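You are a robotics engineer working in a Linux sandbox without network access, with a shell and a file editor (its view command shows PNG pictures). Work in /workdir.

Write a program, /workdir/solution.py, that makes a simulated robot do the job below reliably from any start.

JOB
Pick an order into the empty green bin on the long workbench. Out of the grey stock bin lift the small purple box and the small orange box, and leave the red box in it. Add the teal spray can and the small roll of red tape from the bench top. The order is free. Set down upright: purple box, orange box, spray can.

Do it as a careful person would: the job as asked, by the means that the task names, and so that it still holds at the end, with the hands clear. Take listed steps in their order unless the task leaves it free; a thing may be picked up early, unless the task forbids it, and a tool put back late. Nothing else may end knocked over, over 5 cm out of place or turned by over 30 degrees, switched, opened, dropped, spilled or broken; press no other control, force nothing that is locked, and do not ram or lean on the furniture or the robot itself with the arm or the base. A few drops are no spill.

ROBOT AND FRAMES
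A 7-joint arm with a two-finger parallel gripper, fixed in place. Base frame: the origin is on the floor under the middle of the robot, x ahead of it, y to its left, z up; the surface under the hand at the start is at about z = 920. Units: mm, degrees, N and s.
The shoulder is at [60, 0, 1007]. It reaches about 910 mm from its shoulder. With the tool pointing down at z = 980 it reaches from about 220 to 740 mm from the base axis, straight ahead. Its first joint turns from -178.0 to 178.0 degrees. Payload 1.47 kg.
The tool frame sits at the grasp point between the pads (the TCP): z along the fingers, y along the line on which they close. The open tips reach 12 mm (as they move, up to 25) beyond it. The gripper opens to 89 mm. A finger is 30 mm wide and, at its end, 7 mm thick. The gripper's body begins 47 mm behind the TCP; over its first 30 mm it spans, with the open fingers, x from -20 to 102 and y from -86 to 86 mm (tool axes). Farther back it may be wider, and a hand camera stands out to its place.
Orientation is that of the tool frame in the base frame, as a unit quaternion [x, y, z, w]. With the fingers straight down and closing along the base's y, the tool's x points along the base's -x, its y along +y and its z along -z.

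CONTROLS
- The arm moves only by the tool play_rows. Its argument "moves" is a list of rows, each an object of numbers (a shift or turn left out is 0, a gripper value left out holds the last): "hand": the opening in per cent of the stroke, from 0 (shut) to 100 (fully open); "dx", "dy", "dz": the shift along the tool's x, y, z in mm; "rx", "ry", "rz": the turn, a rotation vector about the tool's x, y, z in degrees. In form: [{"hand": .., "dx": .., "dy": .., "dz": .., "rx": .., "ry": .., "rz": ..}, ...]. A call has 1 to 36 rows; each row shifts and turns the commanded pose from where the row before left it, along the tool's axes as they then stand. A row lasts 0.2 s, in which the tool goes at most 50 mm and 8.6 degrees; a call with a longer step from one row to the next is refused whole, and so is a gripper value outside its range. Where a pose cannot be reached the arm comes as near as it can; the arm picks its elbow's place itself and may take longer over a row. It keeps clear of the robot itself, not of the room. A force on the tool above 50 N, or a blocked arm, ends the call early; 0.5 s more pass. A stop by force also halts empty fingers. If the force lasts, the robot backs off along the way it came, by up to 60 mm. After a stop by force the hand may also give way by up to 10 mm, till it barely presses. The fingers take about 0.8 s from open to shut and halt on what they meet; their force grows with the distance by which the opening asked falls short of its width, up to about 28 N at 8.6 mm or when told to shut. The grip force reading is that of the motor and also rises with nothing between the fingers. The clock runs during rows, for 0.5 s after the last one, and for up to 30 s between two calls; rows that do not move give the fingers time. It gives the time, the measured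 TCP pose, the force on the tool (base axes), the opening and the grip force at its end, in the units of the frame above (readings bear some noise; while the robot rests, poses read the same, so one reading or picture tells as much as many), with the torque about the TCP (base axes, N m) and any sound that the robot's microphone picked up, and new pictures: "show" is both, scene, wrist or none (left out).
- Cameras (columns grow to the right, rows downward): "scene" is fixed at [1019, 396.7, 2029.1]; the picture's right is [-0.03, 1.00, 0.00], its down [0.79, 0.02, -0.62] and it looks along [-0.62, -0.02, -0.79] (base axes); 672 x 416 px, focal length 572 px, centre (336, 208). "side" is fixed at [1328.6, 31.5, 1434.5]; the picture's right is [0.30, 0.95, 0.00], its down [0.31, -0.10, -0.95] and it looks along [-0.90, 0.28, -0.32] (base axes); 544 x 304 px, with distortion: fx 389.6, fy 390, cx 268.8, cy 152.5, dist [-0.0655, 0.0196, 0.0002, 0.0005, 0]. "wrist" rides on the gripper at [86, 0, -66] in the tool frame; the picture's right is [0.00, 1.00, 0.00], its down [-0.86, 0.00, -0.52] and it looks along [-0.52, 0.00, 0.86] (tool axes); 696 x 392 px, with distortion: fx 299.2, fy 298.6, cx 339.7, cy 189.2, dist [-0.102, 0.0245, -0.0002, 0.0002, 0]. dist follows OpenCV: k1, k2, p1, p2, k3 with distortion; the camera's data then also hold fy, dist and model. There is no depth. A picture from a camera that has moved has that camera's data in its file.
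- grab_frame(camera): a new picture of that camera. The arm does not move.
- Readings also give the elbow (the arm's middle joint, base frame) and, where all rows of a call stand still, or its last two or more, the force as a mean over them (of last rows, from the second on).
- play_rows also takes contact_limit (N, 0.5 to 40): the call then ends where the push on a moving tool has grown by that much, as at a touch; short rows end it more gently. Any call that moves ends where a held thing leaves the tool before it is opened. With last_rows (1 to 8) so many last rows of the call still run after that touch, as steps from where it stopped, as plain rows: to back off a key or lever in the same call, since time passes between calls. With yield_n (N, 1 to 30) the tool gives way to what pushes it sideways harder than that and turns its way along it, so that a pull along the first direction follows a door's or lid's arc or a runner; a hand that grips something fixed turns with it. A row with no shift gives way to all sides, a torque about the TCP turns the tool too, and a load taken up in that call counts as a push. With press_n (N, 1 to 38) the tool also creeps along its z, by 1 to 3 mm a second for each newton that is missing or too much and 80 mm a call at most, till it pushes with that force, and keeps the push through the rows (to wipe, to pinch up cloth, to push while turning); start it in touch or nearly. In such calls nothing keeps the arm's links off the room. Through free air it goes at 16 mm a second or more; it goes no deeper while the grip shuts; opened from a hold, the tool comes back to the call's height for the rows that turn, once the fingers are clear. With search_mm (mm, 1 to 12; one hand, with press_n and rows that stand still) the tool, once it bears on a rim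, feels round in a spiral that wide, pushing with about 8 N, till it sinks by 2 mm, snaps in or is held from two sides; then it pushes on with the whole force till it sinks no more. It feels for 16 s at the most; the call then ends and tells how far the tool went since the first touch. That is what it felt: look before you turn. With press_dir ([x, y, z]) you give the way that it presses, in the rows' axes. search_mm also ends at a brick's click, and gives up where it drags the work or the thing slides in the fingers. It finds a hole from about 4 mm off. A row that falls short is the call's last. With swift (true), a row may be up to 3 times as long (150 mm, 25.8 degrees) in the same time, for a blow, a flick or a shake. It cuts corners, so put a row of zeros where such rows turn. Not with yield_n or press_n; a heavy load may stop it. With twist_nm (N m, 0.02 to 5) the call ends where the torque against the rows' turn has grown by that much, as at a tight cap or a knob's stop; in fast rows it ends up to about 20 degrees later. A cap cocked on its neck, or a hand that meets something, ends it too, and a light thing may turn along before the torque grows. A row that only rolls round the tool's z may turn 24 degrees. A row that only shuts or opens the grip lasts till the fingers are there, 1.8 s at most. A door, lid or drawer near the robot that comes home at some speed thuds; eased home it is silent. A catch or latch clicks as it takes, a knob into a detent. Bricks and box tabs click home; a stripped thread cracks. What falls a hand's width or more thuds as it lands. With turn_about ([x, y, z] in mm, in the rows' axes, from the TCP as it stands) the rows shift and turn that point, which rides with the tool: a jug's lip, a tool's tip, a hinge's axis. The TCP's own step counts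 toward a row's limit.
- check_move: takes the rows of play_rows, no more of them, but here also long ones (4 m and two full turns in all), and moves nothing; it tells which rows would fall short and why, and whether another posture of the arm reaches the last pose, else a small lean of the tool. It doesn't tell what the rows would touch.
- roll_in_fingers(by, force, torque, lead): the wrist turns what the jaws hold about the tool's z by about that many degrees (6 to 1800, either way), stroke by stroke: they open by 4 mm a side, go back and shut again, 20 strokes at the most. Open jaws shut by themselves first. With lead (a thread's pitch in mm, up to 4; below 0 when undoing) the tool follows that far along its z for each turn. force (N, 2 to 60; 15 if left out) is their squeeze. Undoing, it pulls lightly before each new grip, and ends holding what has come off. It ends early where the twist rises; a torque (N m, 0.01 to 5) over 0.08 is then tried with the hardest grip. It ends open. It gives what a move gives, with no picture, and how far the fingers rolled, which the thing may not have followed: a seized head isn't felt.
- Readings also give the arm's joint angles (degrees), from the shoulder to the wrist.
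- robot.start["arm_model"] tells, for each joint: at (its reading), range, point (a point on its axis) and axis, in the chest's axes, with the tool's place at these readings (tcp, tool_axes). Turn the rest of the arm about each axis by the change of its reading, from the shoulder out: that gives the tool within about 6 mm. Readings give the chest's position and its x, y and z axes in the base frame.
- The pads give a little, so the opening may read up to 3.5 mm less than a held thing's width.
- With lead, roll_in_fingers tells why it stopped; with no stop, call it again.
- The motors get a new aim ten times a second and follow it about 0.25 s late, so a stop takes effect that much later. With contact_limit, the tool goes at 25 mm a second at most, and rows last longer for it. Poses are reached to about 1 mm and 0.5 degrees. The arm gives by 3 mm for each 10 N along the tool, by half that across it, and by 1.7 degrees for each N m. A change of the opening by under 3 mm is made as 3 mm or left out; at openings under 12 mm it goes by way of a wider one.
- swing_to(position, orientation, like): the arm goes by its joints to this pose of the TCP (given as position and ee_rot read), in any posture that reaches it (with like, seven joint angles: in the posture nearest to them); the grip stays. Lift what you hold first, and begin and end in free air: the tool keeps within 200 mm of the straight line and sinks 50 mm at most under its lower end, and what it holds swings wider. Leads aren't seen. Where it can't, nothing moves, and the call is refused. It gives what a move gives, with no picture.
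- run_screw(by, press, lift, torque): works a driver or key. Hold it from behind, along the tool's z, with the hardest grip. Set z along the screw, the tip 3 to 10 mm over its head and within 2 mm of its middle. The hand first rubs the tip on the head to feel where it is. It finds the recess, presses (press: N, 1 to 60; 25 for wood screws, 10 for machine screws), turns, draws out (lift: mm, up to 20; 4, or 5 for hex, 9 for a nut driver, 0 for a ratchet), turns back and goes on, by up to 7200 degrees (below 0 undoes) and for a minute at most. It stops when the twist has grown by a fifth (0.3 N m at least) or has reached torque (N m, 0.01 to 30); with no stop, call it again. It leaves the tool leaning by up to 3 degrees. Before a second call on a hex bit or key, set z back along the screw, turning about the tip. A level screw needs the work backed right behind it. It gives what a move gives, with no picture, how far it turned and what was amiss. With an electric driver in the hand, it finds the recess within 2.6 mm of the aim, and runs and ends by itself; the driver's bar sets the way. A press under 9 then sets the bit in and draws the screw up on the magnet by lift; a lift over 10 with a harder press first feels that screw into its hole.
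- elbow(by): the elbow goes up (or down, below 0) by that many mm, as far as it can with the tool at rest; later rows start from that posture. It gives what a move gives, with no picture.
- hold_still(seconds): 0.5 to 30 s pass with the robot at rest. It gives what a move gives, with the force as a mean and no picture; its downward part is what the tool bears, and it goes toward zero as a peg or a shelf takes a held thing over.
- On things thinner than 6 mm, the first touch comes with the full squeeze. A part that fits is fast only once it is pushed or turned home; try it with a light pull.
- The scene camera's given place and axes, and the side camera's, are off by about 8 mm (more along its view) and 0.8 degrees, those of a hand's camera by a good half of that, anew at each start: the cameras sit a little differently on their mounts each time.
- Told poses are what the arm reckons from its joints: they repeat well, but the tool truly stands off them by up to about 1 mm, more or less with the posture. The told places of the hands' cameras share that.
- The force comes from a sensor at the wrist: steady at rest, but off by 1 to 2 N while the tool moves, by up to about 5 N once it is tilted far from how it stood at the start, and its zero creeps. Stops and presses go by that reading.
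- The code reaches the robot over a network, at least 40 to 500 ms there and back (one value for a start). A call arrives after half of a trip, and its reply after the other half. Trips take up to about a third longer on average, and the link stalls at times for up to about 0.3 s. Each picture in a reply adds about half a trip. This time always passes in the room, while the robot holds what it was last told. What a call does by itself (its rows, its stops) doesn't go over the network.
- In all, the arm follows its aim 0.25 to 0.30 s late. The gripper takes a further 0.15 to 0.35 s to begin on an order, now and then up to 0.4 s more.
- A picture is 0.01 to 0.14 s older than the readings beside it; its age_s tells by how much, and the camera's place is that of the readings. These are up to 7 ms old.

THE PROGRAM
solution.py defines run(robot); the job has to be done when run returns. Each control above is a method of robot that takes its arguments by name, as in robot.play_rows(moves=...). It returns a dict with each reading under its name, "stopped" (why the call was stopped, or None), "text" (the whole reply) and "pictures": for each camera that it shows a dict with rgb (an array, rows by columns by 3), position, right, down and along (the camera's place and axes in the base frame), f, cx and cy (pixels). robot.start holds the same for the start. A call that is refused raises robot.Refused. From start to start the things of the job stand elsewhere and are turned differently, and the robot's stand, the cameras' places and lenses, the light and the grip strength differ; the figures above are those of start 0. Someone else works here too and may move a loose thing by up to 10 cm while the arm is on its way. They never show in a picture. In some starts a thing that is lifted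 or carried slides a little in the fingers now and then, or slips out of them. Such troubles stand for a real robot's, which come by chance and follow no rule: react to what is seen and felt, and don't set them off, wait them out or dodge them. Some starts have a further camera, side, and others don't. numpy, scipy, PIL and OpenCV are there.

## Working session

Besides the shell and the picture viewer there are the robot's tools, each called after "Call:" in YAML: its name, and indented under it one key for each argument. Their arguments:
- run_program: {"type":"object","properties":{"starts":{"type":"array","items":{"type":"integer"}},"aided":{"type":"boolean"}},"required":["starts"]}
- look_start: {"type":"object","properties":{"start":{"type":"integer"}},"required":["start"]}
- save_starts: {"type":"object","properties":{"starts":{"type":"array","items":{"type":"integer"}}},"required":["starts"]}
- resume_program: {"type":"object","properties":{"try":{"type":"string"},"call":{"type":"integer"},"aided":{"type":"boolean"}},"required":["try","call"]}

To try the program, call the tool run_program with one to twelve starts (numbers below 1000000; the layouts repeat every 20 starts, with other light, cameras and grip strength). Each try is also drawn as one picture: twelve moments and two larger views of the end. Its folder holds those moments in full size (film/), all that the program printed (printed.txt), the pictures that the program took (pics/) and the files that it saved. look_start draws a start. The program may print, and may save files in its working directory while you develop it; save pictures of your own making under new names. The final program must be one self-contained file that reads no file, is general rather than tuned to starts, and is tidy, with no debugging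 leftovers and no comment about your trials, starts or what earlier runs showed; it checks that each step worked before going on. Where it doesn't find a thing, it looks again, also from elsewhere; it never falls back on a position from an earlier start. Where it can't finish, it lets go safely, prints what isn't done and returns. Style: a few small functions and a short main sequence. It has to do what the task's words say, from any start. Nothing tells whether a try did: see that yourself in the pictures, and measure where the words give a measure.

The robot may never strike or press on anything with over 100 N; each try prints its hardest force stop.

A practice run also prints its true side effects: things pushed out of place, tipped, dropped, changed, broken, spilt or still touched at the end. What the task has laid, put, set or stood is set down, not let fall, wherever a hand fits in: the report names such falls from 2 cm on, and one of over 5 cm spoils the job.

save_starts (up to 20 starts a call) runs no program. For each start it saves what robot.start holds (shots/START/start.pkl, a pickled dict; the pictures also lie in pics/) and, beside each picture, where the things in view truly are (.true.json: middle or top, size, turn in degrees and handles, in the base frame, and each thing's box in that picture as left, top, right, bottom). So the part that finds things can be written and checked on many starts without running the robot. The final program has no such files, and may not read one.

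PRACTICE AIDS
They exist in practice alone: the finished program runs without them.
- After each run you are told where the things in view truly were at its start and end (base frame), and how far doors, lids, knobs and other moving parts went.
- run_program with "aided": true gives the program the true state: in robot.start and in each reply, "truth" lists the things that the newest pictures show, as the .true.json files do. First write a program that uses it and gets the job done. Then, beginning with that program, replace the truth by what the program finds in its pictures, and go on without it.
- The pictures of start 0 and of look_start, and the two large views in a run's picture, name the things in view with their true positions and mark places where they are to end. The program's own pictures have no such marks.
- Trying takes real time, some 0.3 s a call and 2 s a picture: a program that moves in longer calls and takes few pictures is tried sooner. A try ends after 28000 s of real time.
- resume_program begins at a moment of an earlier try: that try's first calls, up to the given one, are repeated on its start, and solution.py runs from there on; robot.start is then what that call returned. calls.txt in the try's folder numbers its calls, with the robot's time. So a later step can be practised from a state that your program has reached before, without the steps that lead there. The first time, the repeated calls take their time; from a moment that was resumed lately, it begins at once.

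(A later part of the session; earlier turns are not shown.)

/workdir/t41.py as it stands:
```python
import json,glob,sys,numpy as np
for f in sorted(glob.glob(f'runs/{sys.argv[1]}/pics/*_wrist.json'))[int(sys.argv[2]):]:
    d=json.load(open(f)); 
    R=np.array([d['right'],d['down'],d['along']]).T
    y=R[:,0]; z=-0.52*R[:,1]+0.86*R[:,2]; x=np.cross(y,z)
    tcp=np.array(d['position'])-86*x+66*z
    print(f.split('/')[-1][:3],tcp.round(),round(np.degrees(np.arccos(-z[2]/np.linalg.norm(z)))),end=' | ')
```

Call:
run_program:
  starts: [240,241,242,243,244,245,246,247,248,249,250,251]

```text
start 240: the program ran to its end; ended at 454 s after 244 calls; force stops 0; side effects: none; picture: runs/036_start240/film.png
truly, at the start (base frame, mm): rivets box middle [134.0, 601.0, 965.0], turned -135.0 degrees; green parts bin top [340.0, 282.0, 923.0], turned -124.0 degrees; wall anchors box middle [35.0, 700.0, 965.0], turned -135.0 degrees; starting fluid spray can middle [555.0, 486.0, 1020.0], turned 88.0 degrees; electrical tape roll middle [308.0, 575.0, 929.0], turned -69.0 degrees; parts bin middle [340.0, 282.0, 980.0], turned -124.0 degrees
truly, at the end (base frame, mm): rivets box middle [263.0, 292.0, 965.0], turned -124.0 degrees; green parts bin top [340.0, 282.0, 923.0], turned -124.0 degrees; wall anchors box middle [410.0, 220.0, 965.0], turned 146.0 degrees; starting fluid spray can middle [368.0, 320.0, 1023.0], turned 85.0 degrees; electrical tape roll middle [328.0, 261.0, 932.0], turned -41.0 degrees; parts bin middle [340.0, 282.0, 980.0], turned -124.0 degrees
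tape: it slipped out of the hand

start 241: the program ran to its end; ended at 318 s after 209 calls; force stops 0; side effects: none; picture: runs/036_start241/film.png
truly, at the start (base frame, mm): rivets box middle [170.0, 495.0, 965.0], turned -135.0 degrees; green parts bin top [428.0, 355.0, 923.0], turned -136.0 degrees; wall anchors box middle [71.0, 594.0, 965.0], turned -135.0 degrees; starting fluid spray can middle [590.0, 424.0, 1020.0], turned 26.0 degrees; electrical tape roll middle [49.0, 431.0, 929.0], turned -32.0 degrees; parts bin middle [148.0, 573.0, 980.0], turned -135.0 degrees; roofing nails box middle [184.0, 608.0, 965.0], turned -135.0 degrees
truly, at the end (base frame, mm): rivets box middle [354.0, 382.0, 965.0], turned -137.0 degrees; green parts bin top [428.0, 355.0, 923.0], turned -136.0 degrees; wall anchors box middle [452.0, 280.0, 965.0], turned -135.0 degrees; starting fluid spray can middle [463.0, 388.0, 1023.0], turned 29.0 degrees; electrical tape roll middle [410.0, 338.0, 932.0], turned -171.0 degrees; parts bin middle [428.0, 355.0, 980.0], turned -136.0 degrees; duct tape roll middle [423.0, 706.0, 1211.0], turned -45.0 degrees; friction tape roll middle [455.0, 738.0, 1211.0], turned -45.0 degrees; marking spray can middle [746.0, 434.0, 1020.0], turned 39.0 degrees

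start 242: the program ran to its end; ended at 453 s after 253 calls; force stops 0; side effects: none; picture: runs/036_start242/film.png
truly, at the start (base frame, mm): rivets box middle [99.0, 495.0, 965.0], turned -135.0 degrees; green parts bin top [435.0, 94.0, 923.0], turned 40.0 degrees; wall anchors box middle [0.0, 594.0, 965.0], turned -135.0 degrees; starting fluid spray can middle [659.0, 561.0, 953.0], turned 148.0 degrees; electrical tape roll middle [163.0, 349.0, 929.0], turned -123.0 degrees; parts bin middle [435.0, 94.0, 980.0], turned 40.0 degrees; flat file middle [703.0, 158.0, 930.0], turned -45.0 degrees; spirit level middle [692.0, 54.0, 946.0], turned -41.0 degrees
truly, at the end (base frame, mm): rivets box middle [361.0, 127.0, 965.0], turned -140.0 degrees; green parts bin top [435.0, 94.0, 923.0], turned 40.0 degrees; wall anchors box middle [452.0, 19.0, 965.0], turned -140.0 degrees; starting fluid spray can middle [515.0, 64.0, 1023.0], turned 145.0 degrees; electrical tape roll middle [414.0, 79.0, 932.0], turned 179.0 degrees; parts bin middle [435.0, 94.0, 980.0], turned 40.0 degrees
truly, parts that move: first caster wheel turns from 0 (shut) to 360 (open) degrees: -0 at the start, -0 to -0 on the way, -0 at the end

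start 243: the program ran to its end; ended at 379 s after 211 calls; force stops 0; side effects: none; picture: runs/036_start243/film.png
truly, at the start (base frame, mm): rivets box middle [134.0, 601.0, 965.0], turned -135.0 degrees; green parts bin top [389.0, 361.0, 923.0], turned -135.0 degrees; wall anchors box middle [35.0, 700.0, 965.0], turned -135.0 degrees; starting fluid spray can middle [431.0, 533.0, 1020.0], turned -129.0 degrees; electrical tape roll middle [150.0, 424.0, 929.0], turned 56.0 degrees; parts bin middle [113.0, 679.0, 980.0], turned -135.0 degrees; roofing nails box middle [148.0, 714.0, 965.0], turned -135.0 degrees
truly, at the end (base frame, mm): rivets box middle [315.0, 384.0, 965.0], turned -136.0 degrees; green parts bin top [389.0, 361.0, 923.0], turned -135.0 degrees; wall anchors box middle [413.0, 286.0, 965.0], turned -135.0 degrees; starting fluid spray can middle [423.0, 393.0, 1023.0], turned -139.0 degrees; electrical tape roll middle [371.0, 342.0, 932.0], turned 54.0 degrees; parts bin middle [389.0, 361.0, 980.0], turned -135.0 degrees

start 244: the program ran to its end; ended at 375 s after 215 calls; force stops 0; side effects: none; picture: runs/036_start244/film.png
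truly, at the start (base frame, mm): rivets box middle [99.0, 566.0, 965.0], turned -135.0 degrees; green parts bin top [353.0, 260.0, 923.0], turned -40.0 degrees; wall anchors box middle [0.0, 665.0, 965.0], turned -135.0 degrees; starting fluid spray can middle [432.0, 504.0, 1020.0], turned 130.0 degrees; electrical tape roll middle [-12.0, 474.0, 929.0], turned 29.0 degrees; parts bin middle [78.0, 643.0, 980.0], turned -135.0 degrees; roofing nails box middle [113.0, 679.0, 965.0], turned -135.0 degrees
truly, at the end (base frame, mm): rivets box middle [281.0, 231.0, 965.0], turned 140.0 degrees; green parts bin top [353.0, 260.0, 923.0], turned -40.0 degrees; wall anchors box middle [397.0, 344.0, 965.0], turned -130.0 degrees; starting fluid spray can middle [389.0, 230.0, 1023.0], turned 111.0 degrees; electrical tape roll middle [335.0, 278.0, 932.0], turned -64.0 degrees; parts bin middle [353.0, 260.0, 980.0], turned -40.0 degrees

start 245: the program ran to its end; ended at 381 s after 218 calls; force stops 0; side effects: none; picture: runs/036_start245/film.png
truly, at the start (base frame, mm): rivets box middle [420.0, 230.0, 965.0], turned 180.0 degrees; green parts bin top [371.0, -269.0, 923.0], turned -179.0 degrees; wall anchors box middle [420.0, 370.0, 965.0], turned 180.0 degrees; starting fluid spray can middle [640.0, -55.0, 1020.0], turned -141.0 degrees; electrical tape roll middle [282.0, 83.0, 929.0], turned -138.0 degrees; parts bin middle [371.0, -269.0, 980.0], turned -179.0 degrees; flat file middle [609.0, -436.0, 930.0], turned -90.0 degrees; parts bin middle [460.0, 300.0, 980.0], turned 180.0 degrees; marking spray can middle [784.0, -221.0, 1020.0], turned -6.0 degrees
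truly, at the end (base frame, mm): rivets box middle [333.0, -199.0, 965.0], turned -179.0 degrees; green parts bin top [371.0, -269.0, 923.0], turned -179.0 degrees; wall anchors box middle [337.0, -339.0, 965.0], turned -178.0 degrees; starting fluid spray can middle [417.0, -268.0, 1023.0], turned -164.0 degrees; electrical tape roll middle [348.0, -267.0, 932.0], turned 157.0 degrees; parts bin middle [371.0, -269.0, 980.0], turned -179.0 degrees

start 246: the program ran to its end; ended at 1461 s after 945 calls; force stops 0; side effects: rivets box was dragged, not carried; picture: runs/036_start246/film.png
truly, at the start (base frame, mm): rivets box middle [170.0, 495.0, 965.0], turned -135.0 degrees; green parts bin top [378.0, 169.0, 923.0], turned -133.0 degrees; wall anchors box middle [71.0, 594.0, 965.0], turned -135.0 degrees; starting fluid spray can middle [778.0, 549.0, 1020.0], turned -85.0 degrees; electrical tape roll middle [296.0, 419.0, 929.0], turned 173.0 degrees; parts bin middle [148.0, 573.0, 980.0], turned -135.0 degrees; roofing nails box middle [184.0, 608.0, 965.0], turned -135.0 degrees; parts bin middle [378.0, 169.0, 980.0], turned -133.0 degrees; duct tape roll middle [423.0, 706.0, 1211.0], turned -45.0 degrees
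truly, at the end (base frame, mm): rivets box middle [132.0, 509.0, 965.0], turned -138.0 degrees; green parts bin top [378.0, 169.0, 923.0], turned -133.0 degrees; wall anchors box middle [404.0, 95.0, 965.0], turned -133.0 degrees; starting fluid spray can middle [778.0, 549.0, 1020.0], turned -85.0 degrees; electrical tape roll middle [342.0, 168.0, 932.0], turned -158.0 degrees; parts bin middle [378.0, 169.0, 980.0], turned -133.0 degrees
purple box: it has moved
purple box: it has moved
purple box: it has moved
purple box: the arm fell short
purple box: it is no longer there
purple box: it has moved
purple box: it has moved
spray can: it is no longer there
spray can: it is no longer there
spray can: it is no longer there
spray can: it is no longer there
spray can: it is no longer there
spray can: it is no longer there
spray can: it is no longer there
spray can: it is no longer there
spray can: it is no longer there
purple box: it has moved
purple box: it has moved
purple box: the arm fell short
purple box: it is no longer there
purple box: it is no longer there
purple box: it is no longer there
purple box: it is no longer there
purple box: it is no longer there
spray can: it is no longer there
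spray can: it is no longer there
spray can: it is no longer there
spray can: it is no longer there
spray can: it is no longer there
spray can: it is no longer there
spray can: it is no longer there
spray can: it is no longer there
spray can: it is no longer there
Not done: the purple box has not been set down in the green bin.
Not done: the spray can has not been set down in the green bin.

start 247: the program ran to its end; ended at 382 s after 213 calls; force stops 0; side effects: none; picture: runs/036_start247/film.png
truly, at the start (base frame, mm): rivets box middle [134.0, 601.0, 965.0], turned -135.0 degrees; green parts bin top [406.0, 262.0, 923.0], turned 44.0 degrees; wall anchors box middle [35.0, 700.0, 965.0], turned -135.0 degrees; starting fluid spray can middle [574.0, 472.0, 1020.0], turned 54.0 degrees; electrical tape roll middle [312.0, 530.0, 929.0], turned 36.0 degrees; parts bin middle [406.0, 262.0, 980.0], turned 44.0 degrees
truly, at the end (base frame, mm): rivets box middle [332.0, 283.0, 965.0], turned -137.0 degrees; green parts bin top [406.0, 262.0, 923.0], turned 44.0 degrees; wall anchors box middle [432.0, 187.0, 965.0], turned -136.0 degrees; starting fluid spray can middle [439.0, 292.0, 1023.0], turned 54.0 degrees; electrical tape roll middle [386.0, 239.0, 932.0], turned 16.0 degrees; parts bin middle [406.0, 262.0, 980.0], turned 44.0 degrees

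start 248: the program ran to its end; ended at 784 s after 397 calls; force stops 0; side effects: none; picture: runs/036_start248/film.png
truly, at the start (base frame, mm): rivets box middle [170.0, 566.0, 965.0], turned -135.0 degrees; green parts bin top [468.0, 427.0, 923.0], turned 50.0 degrees; wall anchors box middle [71.0, 665.0, 965.0], turned -135.0 degrees; starting fluid spray can middle [734.0, 371.0, 1020.0], turned 57.0 degrees; electrical tape roll middle [175.0, 367.0, 929.0], turned 122.0 degrees; parts bin middle [148.0, 643.0, 980.0], turned -135.0 degrees
truly, at the end (base frame, mm): rivets box middle [391.0, 443.0, 965.0], turned -130.0 degrees; green parts bin top [468.0, 427.0, 923.0], turned 50.0 degrees; wall anchors box middle [535.0, 366.0, 965.0], turned -41.0 degrees; starting fluid spray can middle [499.0, 463.0, 1023.0], turned 73.0 degrees; electrical tape roll middle [452.0, 405.0, 932.0], turned 105.0 degrees; parts bin middle [468.0, 427.0, 980.0], turned 50.0 degrees; duct tape roll middle [423.0, 776.0, 1211.0], turned -45.0 degrees; marking spray can middle [746.0, 505.0, 1020.0], turned 39.0 degrees; friction tape roll middle [455.0, 809.0, 1211.0], turned -45.0 degrees
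truly, parts that move: first caster wheel turns from 0 (shut) to 360 (open) degrees: -0 at the start, -0 to -0 on the way, -0 at the end
orange box: it slipped out of the hand
spray can: it slid in the fingers

start 249: the program ran to its end; ended at 465 s after 276 calls; force stops 0; side effects: none; picture: runs/036_start249/film.png
truly, at the start (base frame, mm): rivets box middle [134.0, 460.0, 965.0], turned -135.0 degrees; green parts bin top [368.0, 185.0, 923.0], turned 49.0 degrees; wall anchors box middle [35.0, 559.0, 965.0], turned -135.0 degrees; starting fluid spray can middle [549.0, 270.0, 1020.0], turned -40.0 degrees; electrical tape roll middle [278.0, 394.0, 929.0], turned -113.0 degrees; parts bin middle [368.0, 185.0, 980.0], turned 49.0 degrees; flat file middle [739.0, 123.0, 930.0], turned -45.0 degrees; spirit level middle [726.0, 19.0, 946.0], turned -41.0 degrees
truly, at the end (base frame, mm): rivets box middle [292.0, 206.0, 965.0], turned -132.0 degrees; green parts bin top [368.0, 185.0, 923.0], turned 49.0 degrees; wall anchors box middle [397.0, 113.0, 965.0], turned -131.0 degrees; starting fluid spray can middle [399.0, 222.0, 1023.0], turned -41.0 degrees; electrical tape roll middle [351.0, 164.0, 932.0], turned -73.0 degrees; parts bin middle [368.0, 185.0, 980.0], turned 49.0 degrees
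spray can: it slipped out of the hand
spray can: it slipped out of the hand

start 250: the program ran to its end; ended at 369 s after 220 calls; force stops 0; side effects: none; picture: runs/036_start250/film.png
truly, at the start (base frame, mm): rivets box middle [99.0, 495.0, 965.0], turned -135.0 degrees; green parts bin top [381.0, 234.0, 923.0], turned 149.0 degrees; wall anchors box middle [0.0, 594.0, 965.0], turned -135.0 degrees; starting fluid spray can middle [466.0, 489.0, 1020.0], turned -24.0 degrees; electrical tape roll middle [-4.0, 420.0, 929.0], turned 139.0 degrees; parts bin middle [78.0, 573.0, 980.0], turned -135.0 degrees; roofing nails box middle [113.0, 608.0, 965.0], turned -135.0 degrees
truly, at the end (base frame, mm): rivets box middle [314.0, 194.0, 965.0], turned 148.0 degrees; green parts bin top [381.0, 234.0, 923.0], turned 149.0 degrees; wall anchors box middle [387.0, 313.0, 965.0], turned 148.0 degrees; starting fluid spray can middle [420.0, 209.0, 1023.0], turned -46.0 degrees; electrical tape roll middle [361.0, 248.0, 932.0], turned -36.0 degrees; parts bin middle [381.0, 234.0, 980.0], turned 149.0 degrees

start 251: the program ran to its end; ended at 380 s after 213 calls; force stops 0; side effects: none; picture: runs/036_start251/film.png
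truly, at the start (base frame, mm): rivets box middle [99.0, 566.0, 965.0], turned -135.0 degrees; green parts bin top [406.0, 158.0, 923.0], turned -137.0 degrees; wall anchors box middle [0.0, 665.0, 965.0], turned -135.0 degrees; starting fluid spray can middle [462.0, 491.0, 1020.0], turned -5.0 degrees; electrical tape roll middle [105.0, 397.0, 929.0], turned 173.0 degrees; parts bin middle [406.0, 158.0, 980.0], turned -137.0 degrees
truly, at the end (base frame, mm): rivets box middle [334.0, 184.0, 965.0], turned -137.0 degrees; green parts bin top [406.0, 158.0, 923.0], turned -137.0 degrees; wall anchors box middle [428.0, 83.0, 965.0], turned -136.0 degrees; starting fluid spray can middle [440.0, 192.0, 1023.0], turned -28.0 degrees; electrical tape roll middle [389.0, 139.0, 932.0], turned 133.0 degrees; parts bin middle [406.0, 158.0, 980.0], turned -137.0 degrees
```

```bash
cd /workdir; cmp solution.py sol_036.py && echo same; python t41.py 036_start246 0 | cut -c1-2600
```

```text
same
000 [ 161.  358. 1251.] 0 | 001 [ 161.  358. 1252.] 0 | 006 [  99.  440. 1289.] 31 | 012 [ 372.  313. 1290.] 31 | 017 [ 521.  -34. 1291.] 31 | 024 [ 346.  153. 1289.] 31 | 026 [ 363.  122. 1289.] 31 | 028 [ 329.  184. 1290.] 31 | 031 [ 315.  137. 1289.] 31 | 033 [ 377.  170. 1289.] 31 | 040 [ 161.  508. 1285.] 41 | 043 [ 197.  502. 1284.] 41 | 045 [ 128.  516. 1285.] 41 | 047 [ 156.  475. 1278.] 41 | 049 [ 170.  542. 1291.] 41 | 056 [ 277.  386. 1289.] 31 | 058 [ 308.  370. 1290.] 31 | 060 [ 247.  403. 1290.] 31 | 062 [ 260.  356. 1290.] 31 | 065 [ 295.  418. 1288.] 31 | 071 [ 418.  270. 1293.] 79 | 074 [ 439.  241. 1293.] 78 | 076 [ 398.  297. 1292.] 78 | 078 [ 399.  256. 1267.] 78 | 080 [ 437.  283. 1319.] 79 | 086 [ 278.  387. 1290.] 31 | 095 [ 296.  423. 1025.] 0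 | 098 [298. 421. 969.] 0 | 100 [ 345.  155. 1289.] 31 | 102 [297. 422. 969.] 0 | 108 [ 342.  169. 1106.] 1 | 120 [ 316.  154. 1291.] 30 | 123 [ 172.  448. 1289.] 31 | 133 [ 183.  498. 1106.] 10 | 135 [ 181.  500. 1051.] 10 | 144 [ 149.  482. 1289.] 31 | 147 [ 159.  462. 1290.] 31 | 149 [ 193.  455. 1289.] 31 | 152 [ 124.  469. 1289.] 31 | 154 [ 152.  428. 1290.] 31 | 156 [ 167.  497. 1290.] 31 | 164 [ 168.  501. 1099.] 0 | 170 [ 171.  474. 1289.] 31 | 180 [ 177.  511. 1098.] 20 | 186 [ 112.  503. 1288.] 34 | 193 [ 116.  565. 1106.] 10 | 199 [ 117.  505. 1287.] 35 | 207 [ 125.  576. 1105.] 10 | 209 [ 125.  578. 1052.] 10 | 218 [ 116.  505. 1288.] 35 | 222 [ 187.  454. 1290.] 31 | 224 [ 220.  444. 1290.] 31 | 226 [ 152.  463. 1289.] 31 | 228 [ 176.  419. 1290.] 31 | 231 [ 196.  488. 1290.] 31 | 242 [ 185.  492. 1107.] 10 | 244 [ 180.  490. 1051.] 10 | 253 [ 136.  475. 1290.] 31 | 256 [ 149.  469. 1290.] 31 | 258 [ 183.  462. 1290.] 31 | 260 [ 114.  476. 1289.] 31 | 262 [ 143.  434. 1289.] 31 | 264 [ 156.  504. 1290.] 31 | 272 [ 155.  506. 1099.] 0 | 274 [ 158.  507. 1044.] 0 | 279 [ 151.  469. 1290.] 31 | 281 [ 185.  461. 1289.] 31 | 284 [ 115.  476. 1289.] 31 | 286 [ 144.  434. 1290.] 31 | 288 [ 157.  503. 1289.] 31 | 296 [ 156.  507. 1098.] 0 | 301 [ 162.  479. 1289.] 31 | 310 [ 166.  514. 1098.] 20 | 315 [  70.  514. 1286.] 38 | 320 [ 514.  348. 1286.] 69 | 330 [ 752.  533. 1206.] 75 | 332 [ 763.  542. 1151.] 75 | 337 [ 415.  272. 1293.] 78 | 339 [ 437.  246. 1292.] 78 | 342 [ 394.  300. 1293.] 78 | 344 [ 395.  258. 1267.] 78 | 346 [ 434.  288. 1318.] 78 | 356 [ 753.  533. 1206.] 75 | 358 [ 764.  543. 1150.] 75 | 364 [ 415.  273. 1293.] 78 | 366 [ 436.  245. 1292.] 78 | 368 [ 394.  301. 1294.] 78 | 370 [ 395.  258. 1267.] 78 | 372 [ 434.  288. 1318.] 78 | 382 [ 752.  533.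 1206.] 75 | 384 [ 
```

View /workdir/runs/036_start246/film.png

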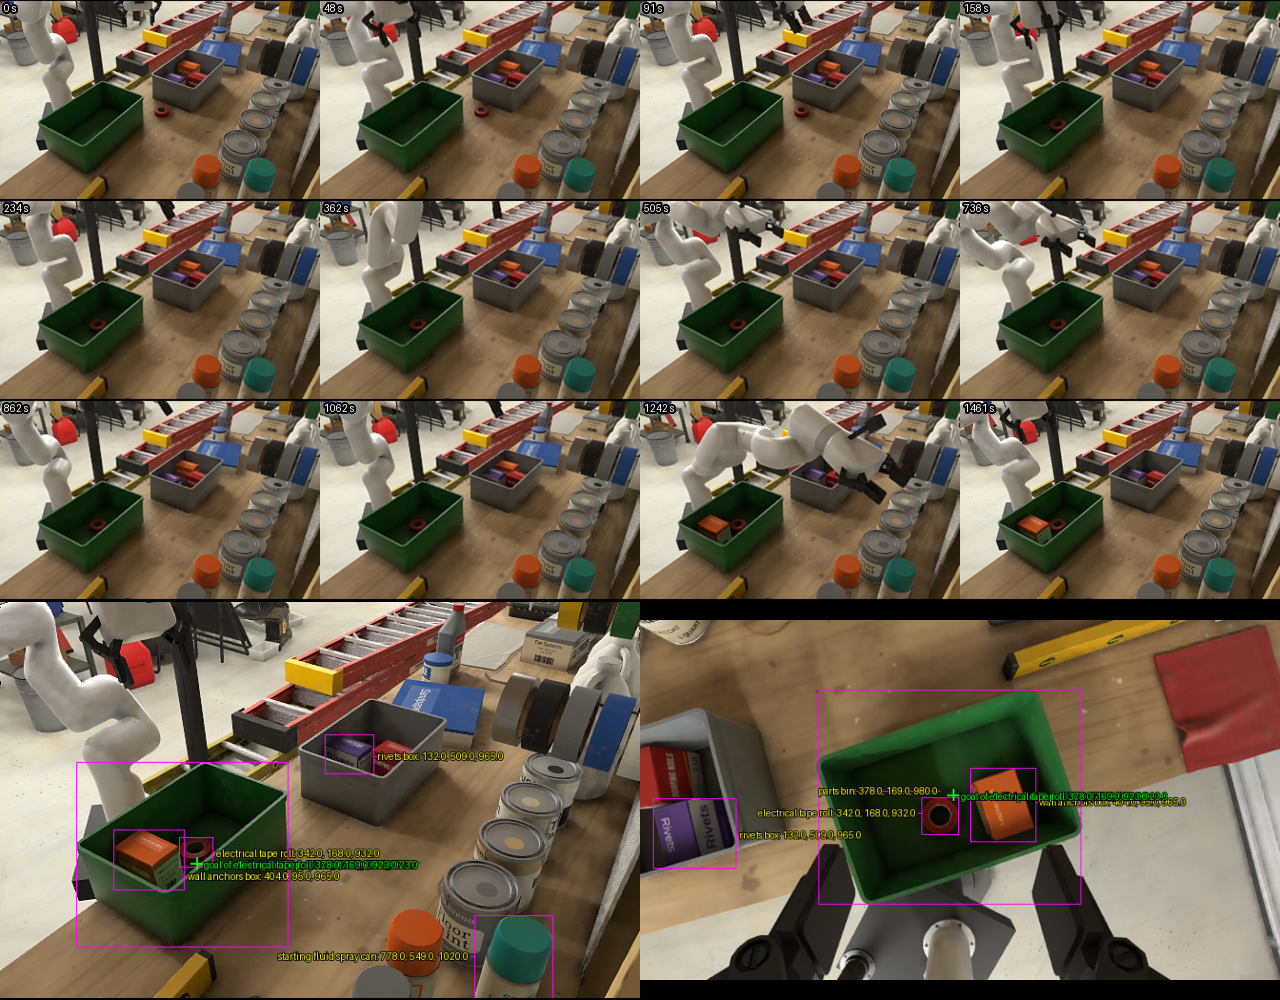

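```bash
cd /workdir; ls; ls runs | tail -20; cat runs/036_start246/printed.txt | head -80
```

```text
aided1.py
clouds.pkl
col.py
d_collect.py
d_collect2.py
d_exp.py
d_exp2.py
d_exp3.py
d_exp4.py
d_exp5.py
d_faces.py
d_spy.py
e1.py
ed.py
feats.pkl
hand.pkl
holds.pkl
hv.py
lay.py
lib.py
mk.sh
mounts.pkl
mounts2.pkl
old_head.py
old_vision.py
ov.py
p_head.py
p_job.py
p_plan.py
p_reach.py
p_vision.py
pics
ref.pkl
rep.sh
runs
sheet.py
shots
show.py
show2.py
slides.py
sol_021.py
sol_029.py
sol_033.py
sol_036.py
solution.py
start0
t1.py
t10.py
t11.py
t12.py
t13.pkl
t13.py
t14.py
t15.py
t16.py
t17.py
t18.py
t19.py
t2.py
t20.py
t21.py
t22.py
t23.py
t24.py
t25.py
t26.py
t27.py
t28.py
t29.py
t3.py
t30.py
t31.py
t32.py
t33.py
t34.py
t35.py
t36.py
t37.py
t38.py
t39.py
t4.py
t40.py
t41.py
t42.py
t43.py
t44.py
t45.py
t46.py
t47.py
t48.py
t49.py
t5.py
t6.py
t7.py
t8.py
t9.py
v
033_start222
033_start223
033_start226
033_start227
033_start230
033_start235
034_start230
035_start230
036_start240
036_start241
036_start242
036_start243
036_start244
036_start245
036_start246
036_start247
036_start248
036_start249
036_start250
036_start251
purple box: it has moved
purple box: it has moved
purple box: it has moved
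purple box: the arm fell short
purple box: it is no longer there
purple box: it has moved
purple box: it has moved
spray can: it is no longer there
spray can: it is no longer there
spray can: it is no longer there
spray can: it is no longer there
spray can: it is no longer there
spray can: it is no longer there
spray can: it is no longer there
spray can: it is no longer there
spray can: it is no longer there
purple box: it has moved
purple box: it has moved
purple box: the arm fell short
purple box: it is no longer there
purple box: it is no longer there
purple box: it is no longer there
purple box: it is no longer there
purple box: it is no longer there
spray can: it is no longer there
spray can: it is no longer there
spray can: it is no longer there
spray can: it is no longer there
spray can: it is no longer there
spray can: it is no longer there
spray can: it is no longer there
spray can: it is no longer there
spray can: it is no longer there
Not done: the purple box has not been set down in the green bin.
Not done: the spray can has not been set down in the green bin.
```

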